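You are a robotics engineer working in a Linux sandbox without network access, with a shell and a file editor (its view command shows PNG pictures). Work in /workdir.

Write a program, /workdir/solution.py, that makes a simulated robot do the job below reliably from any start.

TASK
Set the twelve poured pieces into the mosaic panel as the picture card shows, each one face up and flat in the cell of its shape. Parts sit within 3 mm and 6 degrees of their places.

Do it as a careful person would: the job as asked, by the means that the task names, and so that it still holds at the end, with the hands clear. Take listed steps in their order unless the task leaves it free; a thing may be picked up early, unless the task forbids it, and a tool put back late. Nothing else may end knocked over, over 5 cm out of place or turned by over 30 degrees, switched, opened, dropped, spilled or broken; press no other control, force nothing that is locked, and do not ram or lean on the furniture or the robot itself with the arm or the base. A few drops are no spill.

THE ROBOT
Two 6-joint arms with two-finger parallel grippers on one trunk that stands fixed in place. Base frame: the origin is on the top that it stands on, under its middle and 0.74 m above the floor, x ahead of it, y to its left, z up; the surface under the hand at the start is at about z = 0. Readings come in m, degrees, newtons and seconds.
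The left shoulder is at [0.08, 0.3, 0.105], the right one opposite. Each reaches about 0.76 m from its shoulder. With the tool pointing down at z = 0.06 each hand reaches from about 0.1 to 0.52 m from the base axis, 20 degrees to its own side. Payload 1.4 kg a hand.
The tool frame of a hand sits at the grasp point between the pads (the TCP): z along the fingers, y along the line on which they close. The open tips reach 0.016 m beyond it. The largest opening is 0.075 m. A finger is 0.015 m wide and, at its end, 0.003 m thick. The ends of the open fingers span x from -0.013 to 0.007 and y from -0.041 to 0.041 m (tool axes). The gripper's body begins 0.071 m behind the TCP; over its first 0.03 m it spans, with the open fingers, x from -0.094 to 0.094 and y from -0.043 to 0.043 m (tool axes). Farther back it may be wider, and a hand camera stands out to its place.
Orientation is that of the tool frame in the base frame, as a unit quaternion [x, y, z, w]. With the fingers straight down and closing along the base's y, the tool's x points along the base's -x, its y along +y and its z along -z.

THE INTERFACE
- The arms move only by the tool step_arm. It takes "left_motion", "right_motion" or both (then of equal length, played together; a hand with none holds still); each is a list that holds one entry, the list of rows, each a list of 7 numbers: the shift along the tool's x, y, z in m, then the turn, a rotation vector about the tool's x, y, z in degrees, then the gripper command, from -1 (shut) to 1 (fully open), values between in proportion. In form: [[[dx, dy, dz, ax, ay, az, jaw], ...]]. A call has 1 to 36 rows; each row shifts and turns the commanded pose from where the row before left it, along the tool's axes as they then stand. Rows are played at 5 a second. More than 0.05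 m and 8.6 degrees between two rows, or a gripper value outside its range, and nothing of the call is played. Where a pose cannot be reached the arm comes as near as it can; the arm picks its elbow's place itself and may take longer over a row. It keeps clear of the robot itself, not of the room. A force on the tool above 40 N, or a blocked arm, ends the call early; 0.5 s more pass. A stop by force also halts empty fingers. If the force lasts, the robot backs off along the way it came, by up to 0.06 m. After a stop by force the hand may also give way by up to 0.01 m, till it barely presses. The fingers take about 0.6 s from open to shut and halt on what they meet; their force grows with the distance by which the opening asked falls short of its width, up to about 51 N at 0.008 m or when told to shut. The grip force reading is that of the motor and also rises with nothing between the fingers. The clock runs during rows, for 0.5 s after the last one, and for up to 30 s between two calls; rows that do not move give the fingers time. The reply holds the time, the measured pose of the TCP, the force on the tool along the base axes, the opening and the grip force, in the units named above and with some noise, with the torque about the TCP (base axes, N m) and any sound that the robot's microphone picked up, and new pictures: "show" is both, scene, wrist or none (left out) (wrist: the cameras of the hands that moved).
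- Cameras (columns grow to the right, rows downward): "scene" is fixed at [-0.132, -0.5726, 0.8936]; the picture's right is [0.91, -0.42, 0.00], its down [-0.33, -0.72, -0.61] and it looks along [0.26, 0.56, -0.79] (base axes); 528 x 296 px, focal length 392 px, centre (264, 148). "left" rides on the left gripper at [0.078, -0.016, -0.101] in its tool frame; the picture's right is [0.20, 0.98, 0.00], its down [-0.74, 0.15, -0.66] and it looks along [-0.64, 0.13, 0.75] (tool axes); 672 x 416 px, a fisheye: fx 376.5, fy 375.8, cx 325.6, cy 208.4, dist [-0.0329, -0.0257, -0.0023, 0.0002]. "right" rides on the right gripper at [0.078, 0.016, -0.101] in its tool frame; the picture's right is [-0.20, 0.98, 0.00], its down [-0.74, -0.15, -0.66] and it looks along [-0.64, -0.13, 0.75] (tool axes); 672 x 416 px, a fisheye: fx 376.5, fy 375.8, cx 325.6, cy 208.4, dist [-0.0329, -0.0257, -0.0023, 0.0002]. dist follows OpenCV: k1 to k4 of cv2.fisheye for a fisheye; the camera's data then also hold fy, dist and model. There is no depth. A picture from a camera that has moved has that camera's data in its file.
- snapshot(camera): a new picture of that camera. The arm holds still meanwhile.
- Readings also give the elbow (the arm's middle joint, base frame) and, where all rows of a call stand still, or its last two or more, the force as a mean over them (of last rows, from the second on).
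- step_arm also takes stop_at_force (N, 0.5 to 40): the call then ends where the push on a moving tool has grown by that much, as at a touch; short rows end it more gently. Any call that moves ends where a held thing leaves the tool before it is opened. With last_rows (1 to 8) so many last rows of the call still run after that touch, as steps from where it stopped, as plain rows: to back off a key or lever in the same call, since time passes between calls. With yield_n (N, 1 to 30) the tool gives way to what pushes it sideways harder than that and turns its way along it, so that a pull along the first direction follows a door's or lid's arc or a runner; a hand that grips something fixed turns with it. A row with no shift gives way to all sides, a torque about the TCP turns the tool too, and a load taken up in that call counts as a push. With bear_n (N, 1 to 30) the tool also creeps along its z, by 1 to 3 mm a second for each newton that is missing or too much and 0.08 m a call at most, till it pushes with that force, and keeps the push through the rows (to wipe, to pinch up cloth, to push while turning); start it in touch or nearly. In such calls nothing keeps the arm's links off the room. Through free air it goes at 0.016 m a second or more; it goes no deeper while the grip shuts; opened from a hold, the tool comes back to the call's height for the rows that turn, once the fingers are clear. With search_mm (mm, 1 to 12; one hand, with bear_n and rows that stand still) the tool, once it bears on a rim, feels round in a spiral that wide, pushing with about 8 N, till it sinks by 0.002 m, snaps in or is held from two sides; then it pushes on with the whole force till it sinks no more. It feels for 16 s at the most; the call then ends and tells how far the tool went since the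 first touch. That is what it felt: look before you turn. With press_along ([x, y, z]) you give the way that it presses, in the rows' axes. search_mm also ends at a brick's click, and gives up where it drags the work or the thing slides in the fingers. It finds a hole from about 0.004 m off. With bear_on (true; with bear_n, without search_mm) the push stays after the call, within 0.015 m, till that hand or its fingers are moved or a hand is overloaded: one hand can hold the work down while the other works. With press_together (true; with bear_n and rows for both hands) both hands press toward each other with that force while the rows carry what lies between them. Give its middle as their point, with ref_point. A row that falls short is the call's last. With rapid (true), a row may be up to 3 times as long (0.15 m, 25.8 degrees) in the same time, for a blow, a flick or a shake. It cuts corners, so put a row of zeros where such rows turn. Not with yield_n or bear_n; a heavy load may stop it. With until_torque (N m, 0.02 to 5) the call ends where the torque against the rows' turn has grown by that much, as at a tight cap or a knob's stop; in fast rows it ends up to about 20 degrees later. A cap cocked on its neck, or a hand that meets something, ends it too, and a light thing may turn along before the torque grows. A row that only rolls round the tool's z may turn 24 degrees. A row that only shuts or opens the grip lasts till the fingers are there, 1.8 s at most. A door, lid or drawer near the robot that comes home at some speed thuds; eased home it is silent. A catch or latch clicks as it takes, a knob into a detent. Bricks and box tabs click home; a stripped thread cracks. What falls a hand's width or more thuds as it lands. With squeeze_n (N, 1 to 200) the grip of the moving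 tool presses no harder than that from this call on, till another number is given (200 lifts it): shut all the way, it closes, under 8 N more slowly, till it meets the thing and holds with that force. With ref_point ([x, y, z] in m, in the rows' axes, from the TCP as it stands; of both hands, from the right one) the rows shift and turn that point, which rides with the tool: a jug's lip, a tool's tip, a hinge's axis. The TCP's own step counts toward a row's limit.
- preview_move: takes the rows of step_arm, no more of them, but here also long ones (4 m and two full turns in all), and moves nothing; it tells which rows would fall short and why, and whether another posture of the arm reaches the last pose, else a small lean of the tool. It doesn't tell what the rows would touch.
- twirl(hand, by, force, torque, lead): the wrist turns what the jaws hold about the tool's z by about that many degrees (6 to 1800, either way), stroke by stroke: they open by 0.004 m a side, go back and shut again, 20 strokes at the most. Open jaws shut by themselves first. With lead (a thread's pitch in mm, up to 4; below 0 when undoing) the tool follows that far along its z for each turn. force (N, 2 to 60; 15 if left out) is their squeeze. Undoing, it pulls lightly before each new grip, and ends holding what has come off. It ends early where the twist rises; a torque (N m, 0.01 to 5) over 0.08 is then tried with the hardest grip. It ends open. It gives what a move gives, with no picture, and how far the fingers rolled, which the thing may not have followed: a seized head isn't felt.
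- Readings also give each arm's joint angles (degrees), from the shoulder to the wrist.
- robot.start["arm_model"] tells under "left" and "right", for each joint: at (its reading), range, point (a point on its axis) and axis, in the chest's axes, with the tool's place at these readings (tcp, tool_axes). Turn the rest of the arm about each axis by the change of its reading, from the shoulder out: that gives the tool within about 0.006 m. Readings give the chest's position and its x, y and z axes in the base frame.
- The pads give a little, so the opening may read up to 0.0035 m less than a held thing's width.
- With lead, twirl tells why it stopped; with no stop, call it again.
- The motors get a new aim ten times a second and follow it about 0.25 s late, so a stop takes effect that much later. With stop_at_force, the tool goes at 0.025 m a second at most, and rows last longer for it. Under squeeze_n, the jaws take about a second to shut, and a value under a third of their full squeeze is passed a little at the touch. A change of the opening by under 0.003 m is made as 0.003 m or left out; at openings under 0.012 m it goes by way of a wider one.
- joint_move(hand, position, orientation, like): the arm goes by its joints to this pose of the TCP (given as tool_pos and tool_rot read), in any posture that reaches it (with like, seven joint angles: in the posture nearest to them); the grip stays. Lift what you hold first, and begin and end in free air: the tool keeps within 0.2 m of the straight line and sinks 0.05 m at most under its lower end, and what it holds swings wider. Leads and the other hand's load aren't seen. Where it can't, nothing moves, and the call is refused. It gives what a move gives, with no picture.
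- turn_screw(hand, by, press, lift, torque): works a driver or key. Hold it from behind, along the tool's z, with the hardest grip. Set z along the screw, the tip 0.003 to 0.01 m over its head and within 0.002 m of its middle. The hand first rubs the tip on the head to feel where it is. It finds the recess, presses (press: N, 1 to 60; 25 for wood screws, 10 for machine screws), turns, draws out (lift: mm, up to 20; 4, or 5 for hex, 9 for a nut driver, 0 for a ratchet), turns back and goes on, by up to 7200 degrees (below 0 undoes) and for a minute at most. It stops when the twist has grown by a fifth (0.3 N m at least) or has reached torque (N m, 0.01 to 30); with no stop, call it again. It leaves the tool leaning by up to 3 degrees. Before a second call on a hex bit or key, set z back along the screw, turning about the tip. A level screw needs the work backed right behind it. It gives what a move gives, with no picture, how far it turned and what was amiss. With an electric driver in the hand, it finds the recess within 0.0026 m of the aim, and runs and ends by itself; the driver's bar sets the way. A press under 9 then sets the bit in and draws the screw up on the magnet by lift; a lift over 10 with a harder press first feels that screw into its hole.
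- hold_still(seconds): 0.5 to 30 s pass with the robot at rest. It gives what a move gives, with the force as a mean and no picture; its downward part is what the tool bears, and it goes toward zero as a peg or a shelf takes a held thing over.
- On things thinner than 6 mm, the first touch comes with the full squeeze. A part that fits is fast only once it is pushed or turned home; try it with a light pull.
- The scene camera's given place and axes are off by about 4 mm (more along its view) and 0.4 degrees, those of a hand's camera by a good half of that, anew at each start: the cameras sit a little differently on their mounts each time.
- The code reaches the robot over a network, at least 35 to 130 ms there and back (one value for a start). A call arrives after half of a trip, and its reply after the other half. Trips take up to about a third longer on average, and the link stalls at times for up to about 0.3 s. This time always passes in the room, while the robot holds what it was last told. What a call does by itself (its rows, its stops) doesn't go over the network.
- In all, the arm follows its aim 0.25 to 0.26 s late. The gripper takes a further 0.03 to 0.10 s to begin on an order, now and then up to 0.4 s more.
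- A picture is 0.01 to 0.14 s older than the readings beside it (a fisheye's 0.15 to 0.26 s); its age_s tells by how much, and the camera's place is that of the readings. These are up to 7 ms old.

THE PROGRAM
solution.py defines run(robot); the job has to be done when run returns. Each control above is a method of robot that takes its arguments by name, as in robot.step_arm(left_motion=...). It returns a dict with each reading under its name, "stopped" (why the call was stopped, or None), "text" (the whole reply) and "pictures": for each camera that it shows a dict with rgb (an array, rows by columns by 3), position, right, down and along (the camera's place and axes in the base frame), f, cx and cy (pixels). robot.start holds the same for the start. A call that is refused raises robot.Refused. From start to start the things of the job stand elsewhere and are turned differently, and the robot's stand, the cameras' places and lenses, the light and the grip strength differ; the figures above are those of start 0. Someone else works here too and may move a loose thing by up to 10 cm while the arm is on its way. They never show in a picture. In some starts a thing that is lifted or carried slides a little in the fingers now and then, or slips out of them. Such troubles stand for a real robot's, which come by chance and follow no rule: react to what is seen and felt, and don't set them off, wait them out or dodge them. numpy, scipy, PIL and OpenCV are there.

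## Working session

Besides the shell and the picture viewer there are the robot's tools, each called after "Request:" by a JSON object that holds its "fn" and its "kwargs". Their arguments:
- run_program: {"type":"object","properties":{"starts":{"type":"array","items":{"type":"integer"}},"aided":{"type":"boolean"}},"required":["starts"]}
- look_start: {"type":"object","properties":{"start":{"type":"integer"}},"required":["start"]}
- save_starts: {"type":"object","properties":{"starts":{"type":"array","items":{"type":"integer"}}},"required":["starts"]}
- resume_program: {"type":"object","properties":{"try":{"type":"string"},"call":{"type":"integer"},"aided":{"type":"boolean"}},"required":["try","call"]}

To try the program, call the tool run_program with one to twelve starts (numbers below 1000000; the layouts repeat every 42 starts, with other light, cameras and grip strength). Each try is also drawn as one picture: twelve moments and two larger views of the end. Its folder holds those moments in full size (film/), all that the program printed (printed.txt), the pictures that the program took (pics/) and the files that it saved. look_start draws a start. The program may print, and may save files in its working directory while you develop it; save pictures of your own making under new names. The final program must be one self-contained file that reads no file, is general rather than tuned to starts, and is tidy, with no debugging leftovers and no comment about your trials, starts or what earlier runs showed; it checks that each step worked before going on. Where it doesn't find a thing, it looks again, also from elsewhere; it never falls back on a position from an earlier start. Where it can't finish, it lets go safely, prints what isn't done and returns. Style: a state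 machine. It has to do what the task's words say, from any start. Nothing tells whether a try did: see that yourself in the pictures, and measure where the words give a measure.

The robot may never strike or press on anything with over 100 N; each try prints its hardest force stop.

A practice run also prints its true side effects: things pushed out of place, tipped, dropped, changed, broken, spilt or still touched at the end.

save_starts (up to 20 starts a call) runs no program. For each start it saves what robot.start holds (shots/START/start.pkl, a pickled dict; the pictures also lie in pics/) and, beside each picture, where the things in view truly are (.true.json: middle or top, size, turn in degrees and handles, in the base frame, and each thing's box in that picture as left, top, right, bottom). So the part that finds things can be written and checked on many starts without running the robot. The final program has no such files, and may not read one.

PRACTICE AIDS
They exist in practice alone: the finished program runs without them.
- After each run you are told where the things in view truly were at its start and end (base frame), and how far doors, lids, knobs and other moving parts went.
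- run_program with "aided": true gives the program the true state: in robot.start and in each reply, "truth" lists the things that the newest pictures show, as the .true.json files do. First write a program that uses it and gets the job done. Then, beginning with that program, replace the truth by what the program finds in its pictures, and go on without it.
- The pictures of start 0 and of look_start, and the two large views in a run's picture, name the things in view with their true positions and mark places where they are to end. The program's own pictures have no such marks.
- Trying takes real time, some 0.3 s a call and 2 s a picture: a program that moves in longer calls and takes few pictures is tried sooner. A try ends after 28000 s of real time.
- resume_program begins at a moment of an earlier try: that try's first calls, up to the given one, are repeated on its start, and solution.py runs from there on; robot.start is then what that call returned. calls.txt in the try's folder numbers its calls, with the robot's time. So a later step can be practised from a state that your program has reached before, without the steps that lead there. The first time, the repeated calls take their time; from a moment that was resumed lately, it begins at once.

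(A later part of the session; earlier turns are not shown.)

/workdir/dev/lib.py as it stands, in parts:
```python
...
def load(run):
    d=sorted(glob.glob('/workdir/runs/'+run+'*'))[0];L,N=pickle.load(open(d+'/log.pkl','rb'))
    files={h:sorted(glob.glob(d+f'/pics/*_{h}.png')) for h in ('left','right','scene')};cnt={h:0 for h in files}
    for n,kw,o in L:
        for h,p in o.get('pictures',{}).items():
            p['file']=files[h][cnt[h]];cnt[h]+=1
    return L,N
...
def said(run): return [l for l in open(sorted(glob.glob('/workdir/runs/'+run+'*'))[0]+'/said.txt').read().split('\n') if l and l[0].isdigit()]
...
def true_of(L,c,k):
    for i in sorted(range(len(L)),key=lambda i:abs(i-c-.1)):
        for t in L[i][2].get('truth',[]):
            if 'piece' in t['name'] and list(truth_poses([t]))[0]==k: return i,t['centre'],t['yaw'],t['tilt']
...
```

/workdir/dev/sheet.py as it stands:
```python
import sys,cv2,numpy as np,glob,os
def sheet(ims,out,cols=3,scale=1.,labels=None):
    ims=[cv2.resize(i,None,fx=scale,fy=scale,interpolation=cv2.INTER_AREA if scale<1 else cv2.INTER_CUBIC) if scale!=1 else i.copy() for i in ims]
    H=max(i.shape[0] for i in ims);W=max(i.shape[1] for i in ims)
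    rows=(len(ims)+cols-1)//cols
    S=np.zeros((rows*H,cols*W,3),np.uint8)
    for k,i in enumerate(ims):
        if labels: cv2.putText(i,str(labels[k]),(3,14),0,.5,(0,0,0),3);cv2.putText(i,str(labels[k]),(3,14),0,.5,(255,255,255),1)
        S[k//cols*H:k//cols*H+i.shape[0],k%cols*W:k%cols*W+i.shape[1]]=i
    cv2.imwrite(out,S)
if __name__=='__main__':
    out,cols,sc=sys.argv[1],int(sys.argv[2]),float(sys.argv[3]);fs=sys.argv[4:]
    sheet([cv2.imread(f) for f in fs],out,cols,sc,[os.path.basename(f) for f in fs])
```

View /tmp/a.png

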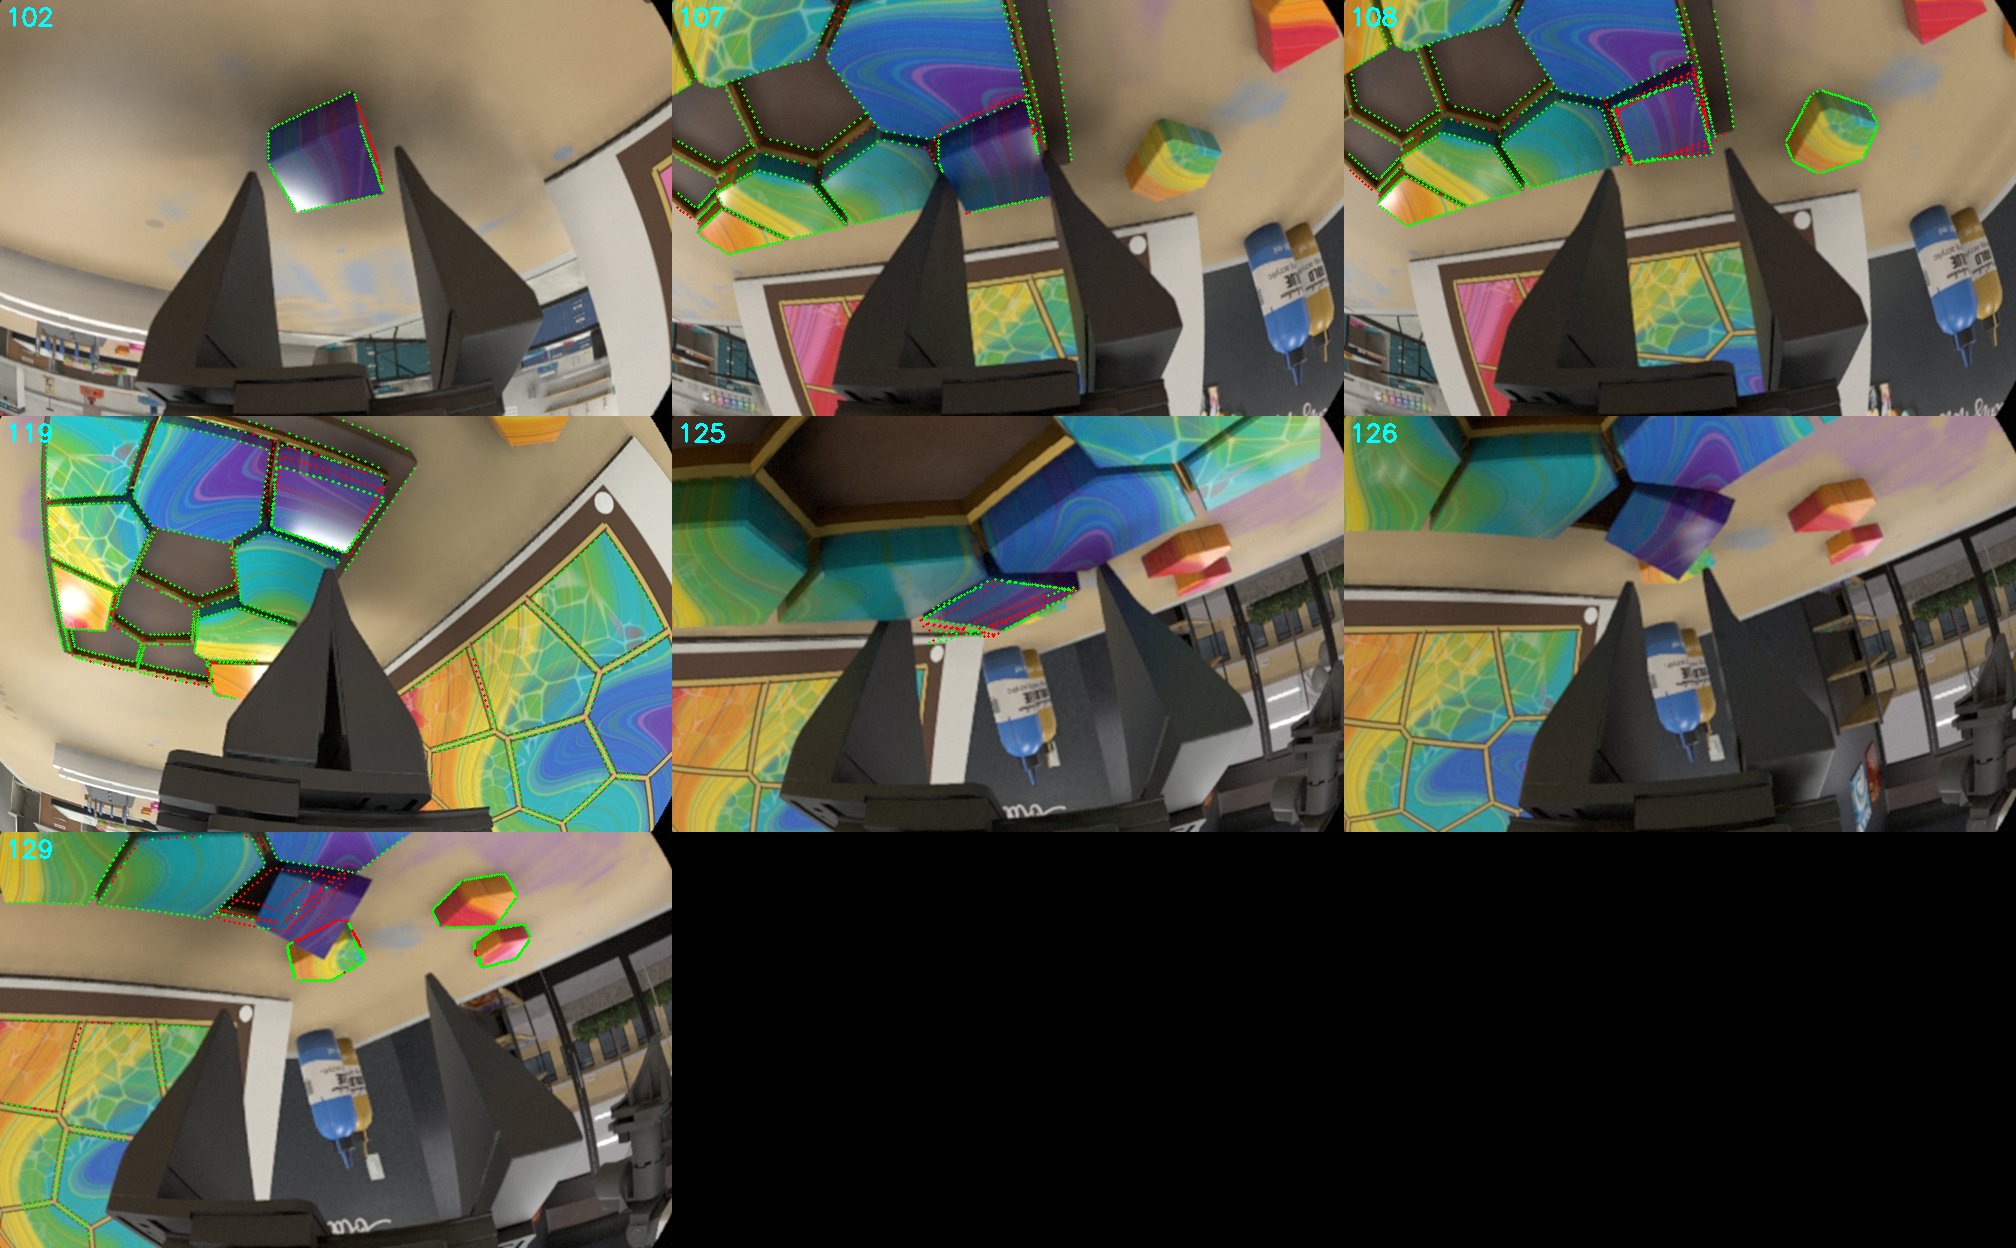

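```bash
cd /workdir/dev && cat > rubs.py <<'EOF'
from lib import *
import re
for run in sorted(sys.argv[1:]):
    run=os.path.basename(run)
    try: S=said(run)
    except Exception: continue
    last=None;L=None
    for i,l in enumerate(S):
        w=l.split()
        if w[1]=='plan': last=l
        if w[1]=='slide' and 'Touch' in last and float(last.split()[6])<6:
            L=L or load(run)[0];k=int(w[2]);c=int(w[0]);e=[int(x.split()[0]) for x in S[i+1:] if x.split()[1]=='choose'][0]
            a,b=true_of(L,c,k),true_of(L,e,k);fin=true_of(L,len(L),k)
            F=[np.round(L[j][2].get(h+'_ft_force'),0).tolist() for j in range(c+1,e+1) for h in ('left','right') if h+'_motion' in L[j][1]]
            print(run,c,'p',k,'side',last.split()[3],'off',((np.array(a[1])-fin[1])*1000).round(),'yaw',a[2]-fin[2],'t',a[3],'->',((np.array(b[1])-fin[1])*1000).round(),'t',b[3],'OK' if b[1][2]<.0226 else 'no',F[1:2])
EOF
python rubs.py ../runs/01[0-9]_* ../runs/020_*
```

```text
016_start11 336 p 5 side 1 off [  8. -17.  17.] yaw -52.0 t 90 -> [5. 7. 0.] t 0 OK [[-0.0, -0.0, 1.0]]
016_start17 259 p 9 side 1 off [-138.  257.    5.] yaw -122.0 t 90 -> [-157.  275.  -14.] t 0 OK [[1.0, -0.0, 0.0]]
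016_start18 63 p 6 side -1 off [-165. -237.    1.] yaw -59.0 t 90 -> [-178. -217.  -14.] t 0 OK [[-1.0, 0.0, 1.0]]
016_start18 188 p 1 side 1 off [-151.  -78.    2.] yaw 120.0 t 90 -> [-139.  -99.  -14.] t 0 OK [[0.0, 1.0, -0.0]]
017_start10 155 p 5 side -1 off [ -34. -209.    2.] yaw 182.0 t 90 -> [ -55. -210.  -14.] t 0 OK [[1.0, 0.0, 0.0]]
017_start14 78 p 10 side -1 off [-9. 20.  1.] yaw -9.0 t 90 -> [0. 0. 0.] t 58 no [[-0.0, 0.0, 0.0]]
017_start14 86 p 10 side -1 off [0. 0. 0.] yaw 0.0 t 58 -> [0. 0. 0.] t 58 no [[-1.0, 0.0, -0.0]]
017_start14 94 p 10 side -1 off [0. 0. 0.] yaw 0.0 t 58 -> [0. 0. 0.] t 58 no [[-1.0, 1.0, -0.0]]
017_start14 102 p 10 side -1 off [0. 0. 0.] yaw 0.0 t 58 -> [0. 0. 0.] t 58 no [[0.0, 0.0, -1.0]]
017_start14 110 p 10 side -1 off [0. 0. 0.] yaw 0.0 t 58 -> [0. 0. 0.] t 58 no [[-0.0, 1.0, -0.0]]
017_start14 118 p 10 side -1 off [0. 0. 0.] yaw 0.0 t 58 -> [0. 0. 0.] t 58 no [[0.0, 0.0, -0.0]]
017_start14 126 p 10 side -1 off [0. 0. 0.] yaw 0.0 t 58 -> [0. 0. 0.] t 58 no [[-2.0, 1.0, 0.0]]
017_start14 134 p 10 side -1 off [0. 0. 0.] yaw 0.0 t 58 -> [0. 0. 0.] t 58 no [[-1.0, -0.0, -2.0]]
017_start14 142 p 10 side -1 off [0. 0. 0.] yaw 0.0 t 58 -> [0. 0. 0.] t 58 no [[-1.0, 1.0, -0.0]]
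017_start14 150 p 10 side -1 off [0. 0. 0.] yaw 0.0 t 58 -> [0. 0. 0.] t 58 no [[-1.0, 1.0, -1.0]]
017_start14 158 p 10 side -1 off [0. 0. 0.] yaw 0.0 t 58 -> [0. 0. 0.] t 58 no [[-1.0, -0.0, -0.0]]
017_start16 53 p 2 side 1 off [ -30. -185.   -5.] yaw 245.0 t 90 -> [ -21. -163.  -14.] t 0 OK [[1.0, 0.0, -0.0]]
017_start16 133 p 5 side -1 off [  19. -397.    3.] yaw -16.0 t 90 -> [  42. -402.  -14.] t 0 OK [[-1.0, 0.0, -1.0]]
017_start19 128 p 8 side 1 off [-4.  0.  4.] yaw 0.0 t 10 -> [0. 0. 0.] t 0 OK [[1.0, -1.0, 1.0]]
017_start20 216 p 5 side -1 off [ -44. -277.    2.] yaw -36.0 t 90 -> [ -61. -263.  -14.] t 0 OK [[-0.0, -1.0, -0.0]]
018_start26 99 p 8 side 1 off [-2.  0.  4.] yaw -1.0 t 12 -> [-2.  0.  4.] t 12 no [[1.0, -0.0, 1.0]]
018_start26 104 p 8 side 1 off [-2.  0.  4.] yaw 1.0 t 12 -> [-3.  1.  4.] t 10 no [[2.0, -1.0, 1.0]]
018_start39 84 p 8 side -1 off [-3.  2.  7.] yaw 1.0 t 0 -> [0. 3. 3.] t 13 no [[1.0, -0.0, 3.0]]
018_start39 89 p 8 side -1 off [0. 3. 3.] yaw 6.0 t 13 -> [0. 2. 3.] t 13 no [[1.0, 0.0, 3.0]]
020_start110 111 p 8 side 1 off [1. 1. 3.] yaw 2.0 t 12 -> [0. 2. 3.] t 12 no [[2.0, -1.0, 1.0]]
020_start110 116 p 8 side 1 off [0. 2. 3.] yaw 4.0 t 12 -> [0. 0. 3.] t 12 no [[1.0, -1.0, 2.0]]
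```

```bash
cd /workdir/dev && grep -l "rel.pkl" /tmp/*.py; cat $(grep -l "dump.*rel.pkl" /tmp/*.py | head -1); cat e8.py | head -60
```

```text
/tmp/mk.py
/tmp/t3.py
/tmp/t4.py
/tmp/t5.py
/tmp/t6.py
exec(open('/workdir/dev/lib.py').read())
data=pickle.load(open('/tmp/rel.pkl','rb'))
rigs={};out=[]
for d in data:
    if d['run'] not in rigs: rigs={d['run']:rig(d['run'])}
    L,N,view=rigs[d['run']]
    fits=[n for n in N if n[1]=='fit' and n[4]=='held' and d['call']<=n[2]<=d['c']]
    d['slid']=np.abs(step_between(fits[0][5],fits[-1][5])[:3]).max()>.6*MM
    pre=[n for n in N if n[1]=='fit' and n[4]==d['piece'] and n[2]<d['call']][-1]
    d['pre_call'],d['pre']=pre[2],pre[5]
    d['last']=fits[-1][5]
    out.append(d)
pickle.dump(out,open('/tmp/rel.pkl','wb'));print(sum(d['slid'] for d in out))
# practice experiment: throw some pieces so that they land anyhow
THROWN = set()
plain_carry = Job.carry
DICE = []


def carry(self):
    if not DICE: DICE.append(np.random.default_rng(int(self.robot.start["left_tool_pos"][2] * 1e4)))
    rng = DICE[0]
    if self.piece in THROWN or len(THROWN) >= 4 or self.counts[self.carry] < 2:
        return plain_carry(self)
    THROWN.add(self.piece)
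    mode = (len(THROWN) + int(self.robot.start["left_tool_pos"][2] * 1e4)) % 4
    side = self.arm.side
    panel = self.world.place(PANEL)
    for _ in range(3000):
        if mode in (0, 2):
            spots = self.planner.free_spots(self.piece); p = spots[rng.integers(len(spots))][1]; z = rng.uniform(0.06, 0.11); lean = -rng.uniform(55, 85)
        elif mode == 1:
            p = moved(panel, np.array([rng.uniform(-.09, .09), rng.uniform(-.07, .07), 0]))[:2]; z = 0.065; lean = -rng.uniform(0, 30)
        else:
            rim = BOARD.inset(-0.002).rim(0.01); p = moved(panel, at_height(rim[rng.integers(len(rim))], 0))[:2]; z = 0.06; lean = -rng.uniform(0, 15)
        tool = lying(*p, rng.uniform(-np.pi, np.pi), z) @ pose(DOWN @ about_y(lean * DEG))
        if self.planner.rate(side, tool, OPEN) < 2: break
    else:
        return plain_carry(self)
    self.travel(self.belief.joints(side, tool))
    self.look()
    say("  throw", mode, p, z, lean)
    self.arm.gap = OPEN; self.arm.wait(5); self.arm.play(look=False)
    self.world.lose(self.piece, self.world.tool(self.arm) @ self.world.load.in_hand); self.world.load = None
    self.rise()
    self.world.take_in([self.look()])
    return self.choose


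Job.carry = carry
```

```bash
cd /workdir; ls; ls src dev; wc -l src/*; python dev/lint.py
```

```text
dev
pics
runs
shots
solution.py
src
start0
dev:
brief.py
build.py
cam.py
common.py
cover.py
ctl.py
e1.py
e2.py
e3.py
e4.py
e5.py
e6.py
e7.py
e8.py
ed.py
fallset.py
fing.py
fit2.py
fitpanel.py
hue.py
hues.txt
k0.py
kin.py
layouts.py
lib.py
lint.py
mounts.pkl
moved.py
moves.py
pan.py
panel.pkl
panel2.pkl
pc.pkl
pc.py
rec.py
release.py
rubs.py
selfc.py
selfc2.py
sheet.py
show.py
slips.py
t.py
tex.pkl

src:
a_geometry.py
b_model.py
c_vision.py
d_arm.py
e_belief.py
e_spot.py
f_world.py
g_plan.py
h_job.py
   205 src/a_geometry.py
   157 src/b_model.py
   169 src/c_vision.py
   140 src/d_arm.py
   102 src/e_belief.py
   216 src/e_spot.py
   411 src/f_world.py
   358 src/g_plan.py
   471 src/h_job.py
  2229 total
undefined set()
2203 lines
```

```bash
cd /workdir; cat src/h_job.py
```

```text
# ---------------------------------------------------------------- the job

HOME = np.array([0, -5, 100, 85, 90, 0]) * DEG
PARKED = np.array([-35, -5, 100, 85, 90, 0]) * DEG
# Postures in which the camera looks straight down from high up, past either side of the hand.
OUTLOOKS = np.array([(bearing, -5, 100, 85, 130, -90) for bearing in (-30, 10, 40)]
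                    + [(bearing, -5, 100, 85, 50, 90) for bearing in (35, -5, -45)]) * DEG
TRIES, SEARCHES, CHECKS, CHOICES, MISHAPS = 12, 5, 4, 160, 40


class Job:
    """The state machine: each state does one step, checks it and returns the next state."""

    def __init__(self, robot):
        self.robot = robot
        self.arms = {side: Arm(robot, hand) for hand, side in SIDES.items()}
        self.arm = self.arms[1]
        self.world = World()
        self.belief = self.world.belief
        self.planner = Planner(self.world)
        self.newest_views = {side: View(arm) for side, arm in self.arms.items()}
        self.uncalibrated = dict(self.newest_views)
        self.round_trip = [(side, joints) for side in (-1, 1) for joints in OUTLOOKS]
        self.survey_views = []
        self.plan = self.piece = None
        self.counts, self.tries, self.searches = (collections.Counter() for _ in range(3))

    def run(self):
        state = self.begin
        while state:
            say(state.__name__, self.piece)  #D
            self.counts[state] += 1
            try:
                state = state()
            except (Interrupted, self.robot.Refused):
                say("  interrupted:", __import__("sys").exc_info()[1])  #D
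                state = self.after_mishap(state)
        undone = sorted(PIECES - self.world.confirmed)
        if undone:
            print(f"Not done: pieces {undone} are not seen flat in their cells.")
        else:
            print("All twelve pieces are set.")

    def after_mishap(self, state):
        if self.counts[self.recover] < MISHAPS:
            return self.recover
        return None if state == self.give_up else self.give_up

    # ------------------------------------------------------------ moves

    def joints_at(self, tool):
        return self.belief.joints(self.arm.side, tool)

    def steer(self, tool, **pace):
        self.arm.head_for(self.joints_at(tool), **pace)

    def aimed_tool(self):
        return self.belief.tool(self.arm.side, self.arm.goal)

    def height(self, tool):
        """How high the lowest point of the fingers and their load is at a pose of the tool."""
        load = self.world.load
        points = moved(load.in_hand, SHAPES[load.piece].solid.corners) if load else FINGER_FACE
        return moved(tool, points)[:, 2].min()

    def above(self, tool, height=None):
        """A pose raised to a height, or else so that it passes over all pieces."""
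        return raised(tool, (self.world.ceiling() + 20 * MM if height is None else height) - self.height(tool))

    def lift_to(self, tool):
        """Goes slowly straight up or down to a pose, or as near as the joints allow."""
        self.arm.head_for(within_range(self.joints_at(tool)), stride=0.015)

    def rise(self):
        if self.above(self.aimed_tool())[2, 3] > self.aimed_tool()[2, 3] + 8 * MM:
            self.lift_to(self.above(self.aimed_tool()))

    def travel(self, joints):
        self.rise()
        gap = self.arm.opening if self.world.load else self.arm.gap
        for posture in self.planner.route(self.arm.side, self.arm.goal, within_range(joints), gap):
            roomy = self.planner.clearance(self.arm.side, posture, gap) > 0.03
            self.arm.head_for(within_range(posture), stride=0.045 if roomy else 0.015)

    def travel_above(self, tool):
        self.travel(self.joints_at(self.above(tool)))

    def look(self):
        self.arm.play()
        self.belief.arm_at(self.arm.side, self.arm.joints)
        view = self.newest_views[self.arm.side] = View(self.arm)
        return view

    def park(self):
        if np.abs(self.arm.joints - PARKED).max() > 3 * DEG:
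            self.travel(PARKED)
            self.arm.play(look=False)

    def use(self, side):
        if side != self.arm.side:
            self.park()
            self.arm = self.arms[side]

    def look_from(self, side, joints, gap=0):
        self.use(side)
        self.rise()
        self.arm.gap = gap
        self.travel(joints)
        return self.look()

    def outlooks(self, places):
        """(side, posture) pairs for looking about, first those that show most round some places."""
        patch = at_height(PATCH[::4, ::4].reshape(-1, 2) * 2, 0)
        points = np.concatenate([moved(levelled(place), patch) for place in places])
        aside = (self.counts[self.search] + self.counts[self.check]) % 3 * 13 * DEG * np.eye(6)[0]
        postures = [(side, joints - np.sign(joints[0]) * aside) for side in self.arms for joints in OUTLOOKS]

        def worth(outlook):
            side, joints = outlook
            shown = self.newest_views[side].shows(moved(inverse(tool_at(side, joints)), points))
            return shown.mean() + 0.1 * (side == self.arm.side)
        return sorted(postures, key=worth, reverse=True)

    def close_looks(self, place):
        """(side, posture, gap) for looking at a place from close by, from up to three directions."""
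        options, chosen = [], []
        for side, yaw, lean in itertools.product(self.arms, YAWS[::2], np.array([0, 15, 30, 40]) * DEG):
            tool = lying(*place[:2, 3], yaw) @ pose(DOWN @ about_y(-lean)) @ shift(x=0.01, z=-0.095 / np.cos(lean))
            options.append((self.planner.rate(side, tool, OPEN) + (side != self.arm.side) + 4 * lean, side, yaw, tool))
        for cost, side, yaw, tool in sorted(options, key=lambda option: option[0]):
            if cost < np.inf and all(np.cos(yaw - other) < 0.7 for other, _ in chosen):
                chosen.append((yaw, (side, self.belief.joints(side, tool), OPEN)))
        return [stance for _, stance in chosen[:3]]

    def is_holding(self):
        return self.arm.opening > 0.02

    def let_go(self, gap):
        self.arm.gap = gap
        self.arm.wait(4)
        self.world.load = None

    def feasible(self, plan):
        """Asks the robot whether it would follow a plan, with some play round both ends."""
        self.use(plan.side)
        self.rise()
        goal = self.world.seat(plan.piece) if plan.spot is None else plan.spot
        postures = [self.arm.goal]
        for tool in (self.world.place(plan.piece) @ plan.grasp.tool, goal @ plan.grasp.tool):
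            hover = within_range(self.joints_at(self.above(tool)))
            way = self.planner.route(plan.side, postures[-1], hover, plan.grasp.gap)
            postures += way[::-1][::len(way) // 11 + 1][::-1]
            out = at_height(unit(tool[:2, 3] - arm_base(plan.side)[:2]), 0) * 7 * MM
            plays = (shift(*-out) @ self.above(tool), shift(*-out) @ tool, shift(*out / 2) @ raised(tool, -3 * MM))
            postures += [self.joints_at(play) for play in plays] + [hover]
        self.arm.gap = plan.grasp.gap
        return self.arm.can_follow(postures[1:])

    def best_plan(self):
        """Pieces that lie askew or stand come first; slower ways are weighed only where the quick ones are poor."""
        def weighed(plans):
            return [plan._replace(cost=plan.cost + 2 * (plan.side != self.arm.side)
                                  + 3 * planner.failures(plan.piece, type(plan.grasp))) for plan in plans]

        world, planner = self.world, self.planner
        for group in (world.askew | {piece for piece in world.loose() if world.rest(piece) > FACE_DOWN}, world.loose()):
            pieces = [piece for piece in sorted(group) if self.tries[piece] < TRIES]
            plans = cheapest(plan for piece in pieces for plan in planner.rubs(piece))
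            plans = plans or cheapest(plan for piece in pieces for plan in weighed(planner.transfers(piece)))
            for ways, poor in ((planner.relocations, 7), (planner.drags, 19)):
                for piece in pieces if not plans or plans[0].cost > poor else []:
                    plans = cheapest(plans + weighed(ways(piece)))
                    if plans and plans[0].cost < poor + 7:
                        break
            if plans:
                return plans[0]
        return None

    # ------------------------------------------------------------ states

    def begin(self):
        for arm in self.arms.values():
            arm.jump(HOME)
        return self.survey

    def survey(self):
        """Calibrates both cameras and maps the table."""
        while self.round_trip:
            side, joints = self.round_trip.pop(0)
            if side in self.uncalibrated and calibrate([self.uncalibrated[side], self.look_from(side, joints, OPEN)]):
                del self.uncalibrated[side]
            self.survey_views.append(self.look_from(side, joints))
        views, self.survey_views = self.survey_views, None
        self.world.take_in(views)
        self.world.find_obstacles(views)
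        say("  missing", self.world.missing(), "bottles", len(self.world.bottles))  #D
        return self.choose

    def search(self):
        """Looks for what is missing: closely where a piece went astray or, later, round there; then from above."""
        world = self.world
        for piece in sorted(world.fallen):
            turn_no = self.searches[piece]
            place = levelled(world.place(piece)) @ lying(0, 0, turn_no * 90 * DEG) @ shift(x=0.09 * (turn_no > 0))
            views = []
            for stance in self.close_looks(place):
                if piece in world.fallen:
                    views.append(self.look_from(*stance))
                    world.take_in(views[-1:])
            if piece in world.fallen and views and PANEL not in world.missing():
                world.find_fallen(views, piece, place[:2, 3])
        if any(self.searches[thing] % 2 == 0 for thing in world.missing()):
            for stance in self.outlooks([world.place(thing) for thing in world.missing()]):
                if world.missing():
                    world.take_in([self.look_from(*stance)])
        self.searches.update(world.missing())
        return self.choose

    def choose(self):
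        """Picks the next piece and the way to move it."""
        world = self.world
        if self.counts[self.choose] > CHOICES:
            return self.finish
        self.searches = collections.Counter({thing: self.searches[thing] for thing in world.missing()})
        least_sought = min(self.searches.values(), default=SEARCHES)
        if least_sought == 0:
            return self.search
        self.plan = None if PANEL in world.missing() else self.best_plan()
        if self.plan is None:
            return self.search if least_sought < SEARCHES else self.finish if PANEL in world.missing() else self.check
        self.piece = self.plan.piece
        note("world", self.world)  #D
        say("  plan", self.piece, self.plan.side, type(self.plan.grasp).__name__, "cost %.1f" % self.plan.cost, None if self.plan.spot is None else self.plan.spot[:2, 3])  #D
        self.planner.bar(self.plan)
        return self.reach if self.feasible(self.plan) else self.choose

    def reach(self):
        """Hovers over the piece and makes sure of its place."""
        self.tries[self.piece] += 1
        expected = self.world.place(self.piece)
        self.travel_above(expected @ self.plan.grasp.tool)
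        view = self.look()
        self.belief.loosen(self.piece, 2 * MM)
        if self.piece not in self.world.take_in([view]):
            return self.miss_piece()
        if self.piece in self.world.seated or apart(expected, self.world.place(self.piece), 0.018, 10 * DEG):
            return self.choose
        return self.slide if isinstance(self.plan.grasp, Touch) else self.grip

    def miss_piece(self):
        self.world.lose(self.piece, self.world.place(self.piece))
        return self.choose

    def sight_piece(self):
        self.belief.loosen(self.piece, 0.5 * MM)
        return self.world.track(self.look(), self.piece)

    def grip(self):
        """Lowers the fingers round the piece, shuts them and lifts it."""
        world, grasp = self.world, self.plan.grasp
        self.steer(raised(world.place(self.piece) @ grasp.tool, 8 * MM), stride=0.02)
        for _ in range(5):
            self.steer(world.place(self.piece) @ grasp.tool, rows=2)
            if not self.sight_piece():
                return self.choose
            error = step_between(world.place(self.piece) @ grasp.tool, world.tool(self.arm))
            sunk = self.height(world.place(self.piece) @ grasp.tool) - self.height(world.tool(self.arm))
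            say("  error", error / UNITS, "sunk %.1f" % (sunk / MM))  #D
            if abs(error[0]) < 1.8 * MM and abs(error[1]) < 4 * MM and -0.8 * MM < sunk < 1.2 * MM:
                break
            if sunk < -3 * MM:
                self.steer(raised(world.place(self.piece) @ grasp.tool, 8 * MM), rows=2)
        if sunk < -3 * MM or length(error[:2]) > 7 * MM:
            return self.choose
        origin = world.place(self.piece)
        seen = world.to_tool(self.arm) @ origin
        world.forget(self.piece)
        world.load = Load(self.piece, shift(y=inverse(grasp.tool)[1, 3] - seen[1, 3]) @ seen, origin)
        self.arm.gap = 0
        self.arm.wait(3)
        self.rise()
        view = self.look()
        if not self.is_holding():
            return self.recover
        if not world.load.measure(view) and self.plan.spot is None:
            return self.put_back
        say("  held", step_between(inverse(grasp.tool), world.load.in_hand) / UNITS)  #D
        return self.carry if self.plan.spot is None else self.lay_down

    def over_cell(self, height):
        """The tool's pose that holds the piece level over its cell, its underside at a height."""
        return raised(self.world.seat(self.piece), height - FLOOR) @ inverse(self.world.load.in_hand)

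    def sight_cell(self):
        """Looks at the held piece and the panel; gives the state to go to if something is amiss."""
        world = self.world
        view = self.look()
        if not self.is_holding():
            return self.recover
        if not world.load.follow(view):
            return self.put_back
        self.belief.loosen(PANEL, 0.3 * MM)
        if not world.track(view, PANEL) and not (world.find_panel([view]) and world.track(view, PANEL)):
            world.forget(PANEL)
            return self.put_back
        slid = step_between(inverse(self.plan.grasp.tool), world.load.in_hand)
        if length(slid[3:5]) > 12 * DEG or slid[2] > 5 * MM or slack(self.joints_at(self.over_cell(FLOOR))) < 0:
            return self.put_back
        return None

    def held_place(self):
        return inverse(self.world.place(PANEL)) @ self.world.tool(self.arm) @ self.world.load.in_hand

    def carry(self):
        """Brings the piece over its cell."""
        for _ in range(3):
            self.travel_above(self.over_cell(FLOOR))
            amiss = self.sight_cell()
            if amiss or SHAPES[self.piece].misfit(self.held_place())[0] < 0.015:
                return amiss or self.insert
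        return self.put_back

    def insert(self):
        """Lines the piece up just over the ribs, and lets it in once it is seen to clear them."""
        shape = SHAPES[self.piece]
        for attempt in range(16):
            tips = moved(self.over_cell(0), FINGER_FACE)[:, 2].min()
            low = max(RIB_TOP + 1.5 * MM, FLOOR + THICKNESS + 1.5 * MM - tips)
            off = shape.misfit(self.held_place())[0] > 3.5 * MM or attempt == 0
            self.steer(self.over_cell(FLOOR + THICKNESS + 5 * MM if off else low), rows=2, stride=6 * MM)
            amiss = self.sight_cell()
            if amiss:
                return amiss
            sideways, height = shape.misfit(self.held_place())
            say("  near", step_between(shape.seat, self.held_place()) / UNITS, "%.1f %.1f" % (sideways / MM, height / MM))  #D
            if sideways < (0.6 + 0.05 * attempt) * MM and height < low - FLOOR + 3 * MM:
                place = raised(self.held_place(), -4 * MM)
                self.let_go(self.arm.opening + 6.5 * MM)
                self.rise()
                self.world.put(self.piece, self.world.place(PANEL) @ place)
                return self.inspect
        return self.put_back

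    def slide(self):
        """Presses the shut fingertips on the piece and slides it to its spot, circling if that is its cell."""
        world, touch = self.world, self.plan.grasp
        self.steer(raised(world.place(self.piece) @ touch.tool, 8 * MM), stride=0.02)
        if not self.sight_piece():
            return self.choose
        place = world.place(self.piece)
        way = shift(*(self.plan.spot - place)[:2, 3])
        self.steer(raised(place @ touch.tool, -PRESS), rows=4)
        self.steer(raised(way @ place @ touch.tool, -PRESS), stride=6 * MM, rows=4)
        if world.near_seat(self.piece):
            for k in range(14):
                circling = shift(*about_z(k * np.pi / 3)[:2, 0] * 3 * MM * (k < 13))
                self.steer(raised(circling @ way @ place @ touch.tool, -PRESS - k * 0.25 * MM))
            self.belief.loosen(PANEL, 2 * MM)
        world.put(self.piece, way @ place, 0.008)
        self.arm.play(look=False, free=False)
        self.rise()
        return self.inspect

    def inspect(self):
        """Sees how the piece lies that was just let go."""
        view = self.look()
        self.belief.loosen(PANEL, 0.5 * MM)
        seen = self.world.take_in([view])
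        self.world.confirmed.clear()
        if self.piece in self.world.askew: say("  askew", step_between(SHAPES[self.piece].seat, self.world.offsets[self.piece]) / UNITS, self.piece in seen)  #D
        return self.choose if self.piece in seen else self.miss_piece()

    def put_back(self):
        """Gives up the way that was planned for the held piece, and finds it a place on the table."""
        load = self.world.load
        load.setbacks += 1
        if load.setbacks == 1 and self.world.lies_on_table(self.piece, load.origin):
            plans = [self.plan._replace(spot=load.origin)]
        else:
            plans = self.planner.lay_downs(self.piece, [self.plan], self.world.tool(self.arm))
        if not plans or load.setbacks > 4:
            return self.set_down
        self.plan = plans[0]
        return self.lay_down

    def lay_down(self):
        """Lays the held piece on the table."""
        world, tool = self.world, self.plan.spot @ self.plan.grasp.tool
        self.travel_above(tool)
        view = self.look()
        if not self.is_holding():
            return self.recover
        world.load.follow(view)
        world.take_in([view])
        if not self.planner.is_vacant(self.piece, self.plan.spot):
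            return self.put_back
        self.steer(self.above(tool, 6 * MM), stride=0.015)
        self.arm.play(look=False)
        self.steer(self.above(tool, -1 * MM), rows=3)
        world.put(self.piece, tool @ world.load.in_hand, 0.004)
        self.let_go(self.plan.grasp.gap)
        self.rise()
        return self.inspect

    def set_down(self):
        """Lowers the held piece onto whatever is under it, and lets go."""
        tool = self.aimed_tool()
        place = tool @ self.world.load.in_hand
        self.lift_to(self.above(tool, self.world.heights(moved(place, SHAPES[self.piece].solid.corners)).max()))
        self.let_go(self.plan.grasp.gap)
        self.world.lose(self.piece, place)
        self.rise()
        self.arm.play(look=False, free=False)
        return self.choose

    def recover(self):
        """After a mishap: rises clear, takes stock of what is held, and goes on from there."""
        world, arm = self.world, self.arm
        arm.rows, arm.goal = [], arm.joints
        self.belief.arm_at(arm.side, arm.joints)
        if world.load and not self.is_holding():
            back = (world.tool(self.newest_views[arm.side]) - world.tool(arm))[:2, 3]
            world.lose(self.piece, shift(*unit(back) * min(0.06, length(back))) @ world.tool(arm) @ world.load.in_hand)
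            say("  lost", self.piece, world.place(self.piece)[:3, 3])  #D
            world.load = None
        with contextlib.suppress(Interrupted):
            self.lift_to(self.above(self.aimed_tool(), max(self.height(self.aimed_tool()), world.ceiling()) + 20 * MM))
            arm.play(look=False, free=False)
        with contextlib.suppress(self.robot.Refused):
            arm.jump(arm.joints)
        if self.survey_views is not None:
            return self.survey
        if world.load:
            return self.put_back
        arm.gap = OPEN if world.fallen else arm.gap
        world.take_in([self.look()])
        return self.choose

    def check(self):
        """Looks at the whole panel once more; a piece that doesn't show seated is sought anew."""
        world = self.world
        for stance in self.outlooks([world.place(PANEL)])[:4]:
            if world.seated <= world.confirmed:
                break
            view = self.look_from(*stance)
            if PANEL in world.take_in([view]):
                for piece in world.seated - world.confirmed:
                    world.confirm(view, piece)
        doubtful = world.located() - world.confirmed
        if not doubtful or self.counts[self.check] >= CHECKS:
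            return self.finish
        for piece in doubtful:
            world.lose(piece, world.place(piece))
            self.planner.barred.pop(piece, None)
        return self.choose

    def give_up(self):
        """Lets go of what is held and gets clear."""
        self.arm.rows, self.arm.goal = [], self.arm.joints
        if self.world.load:
            self.set_down()
        self.finish()

    def finish(self):
        self.park()


def run(robot):
    Job(robot).run()
```

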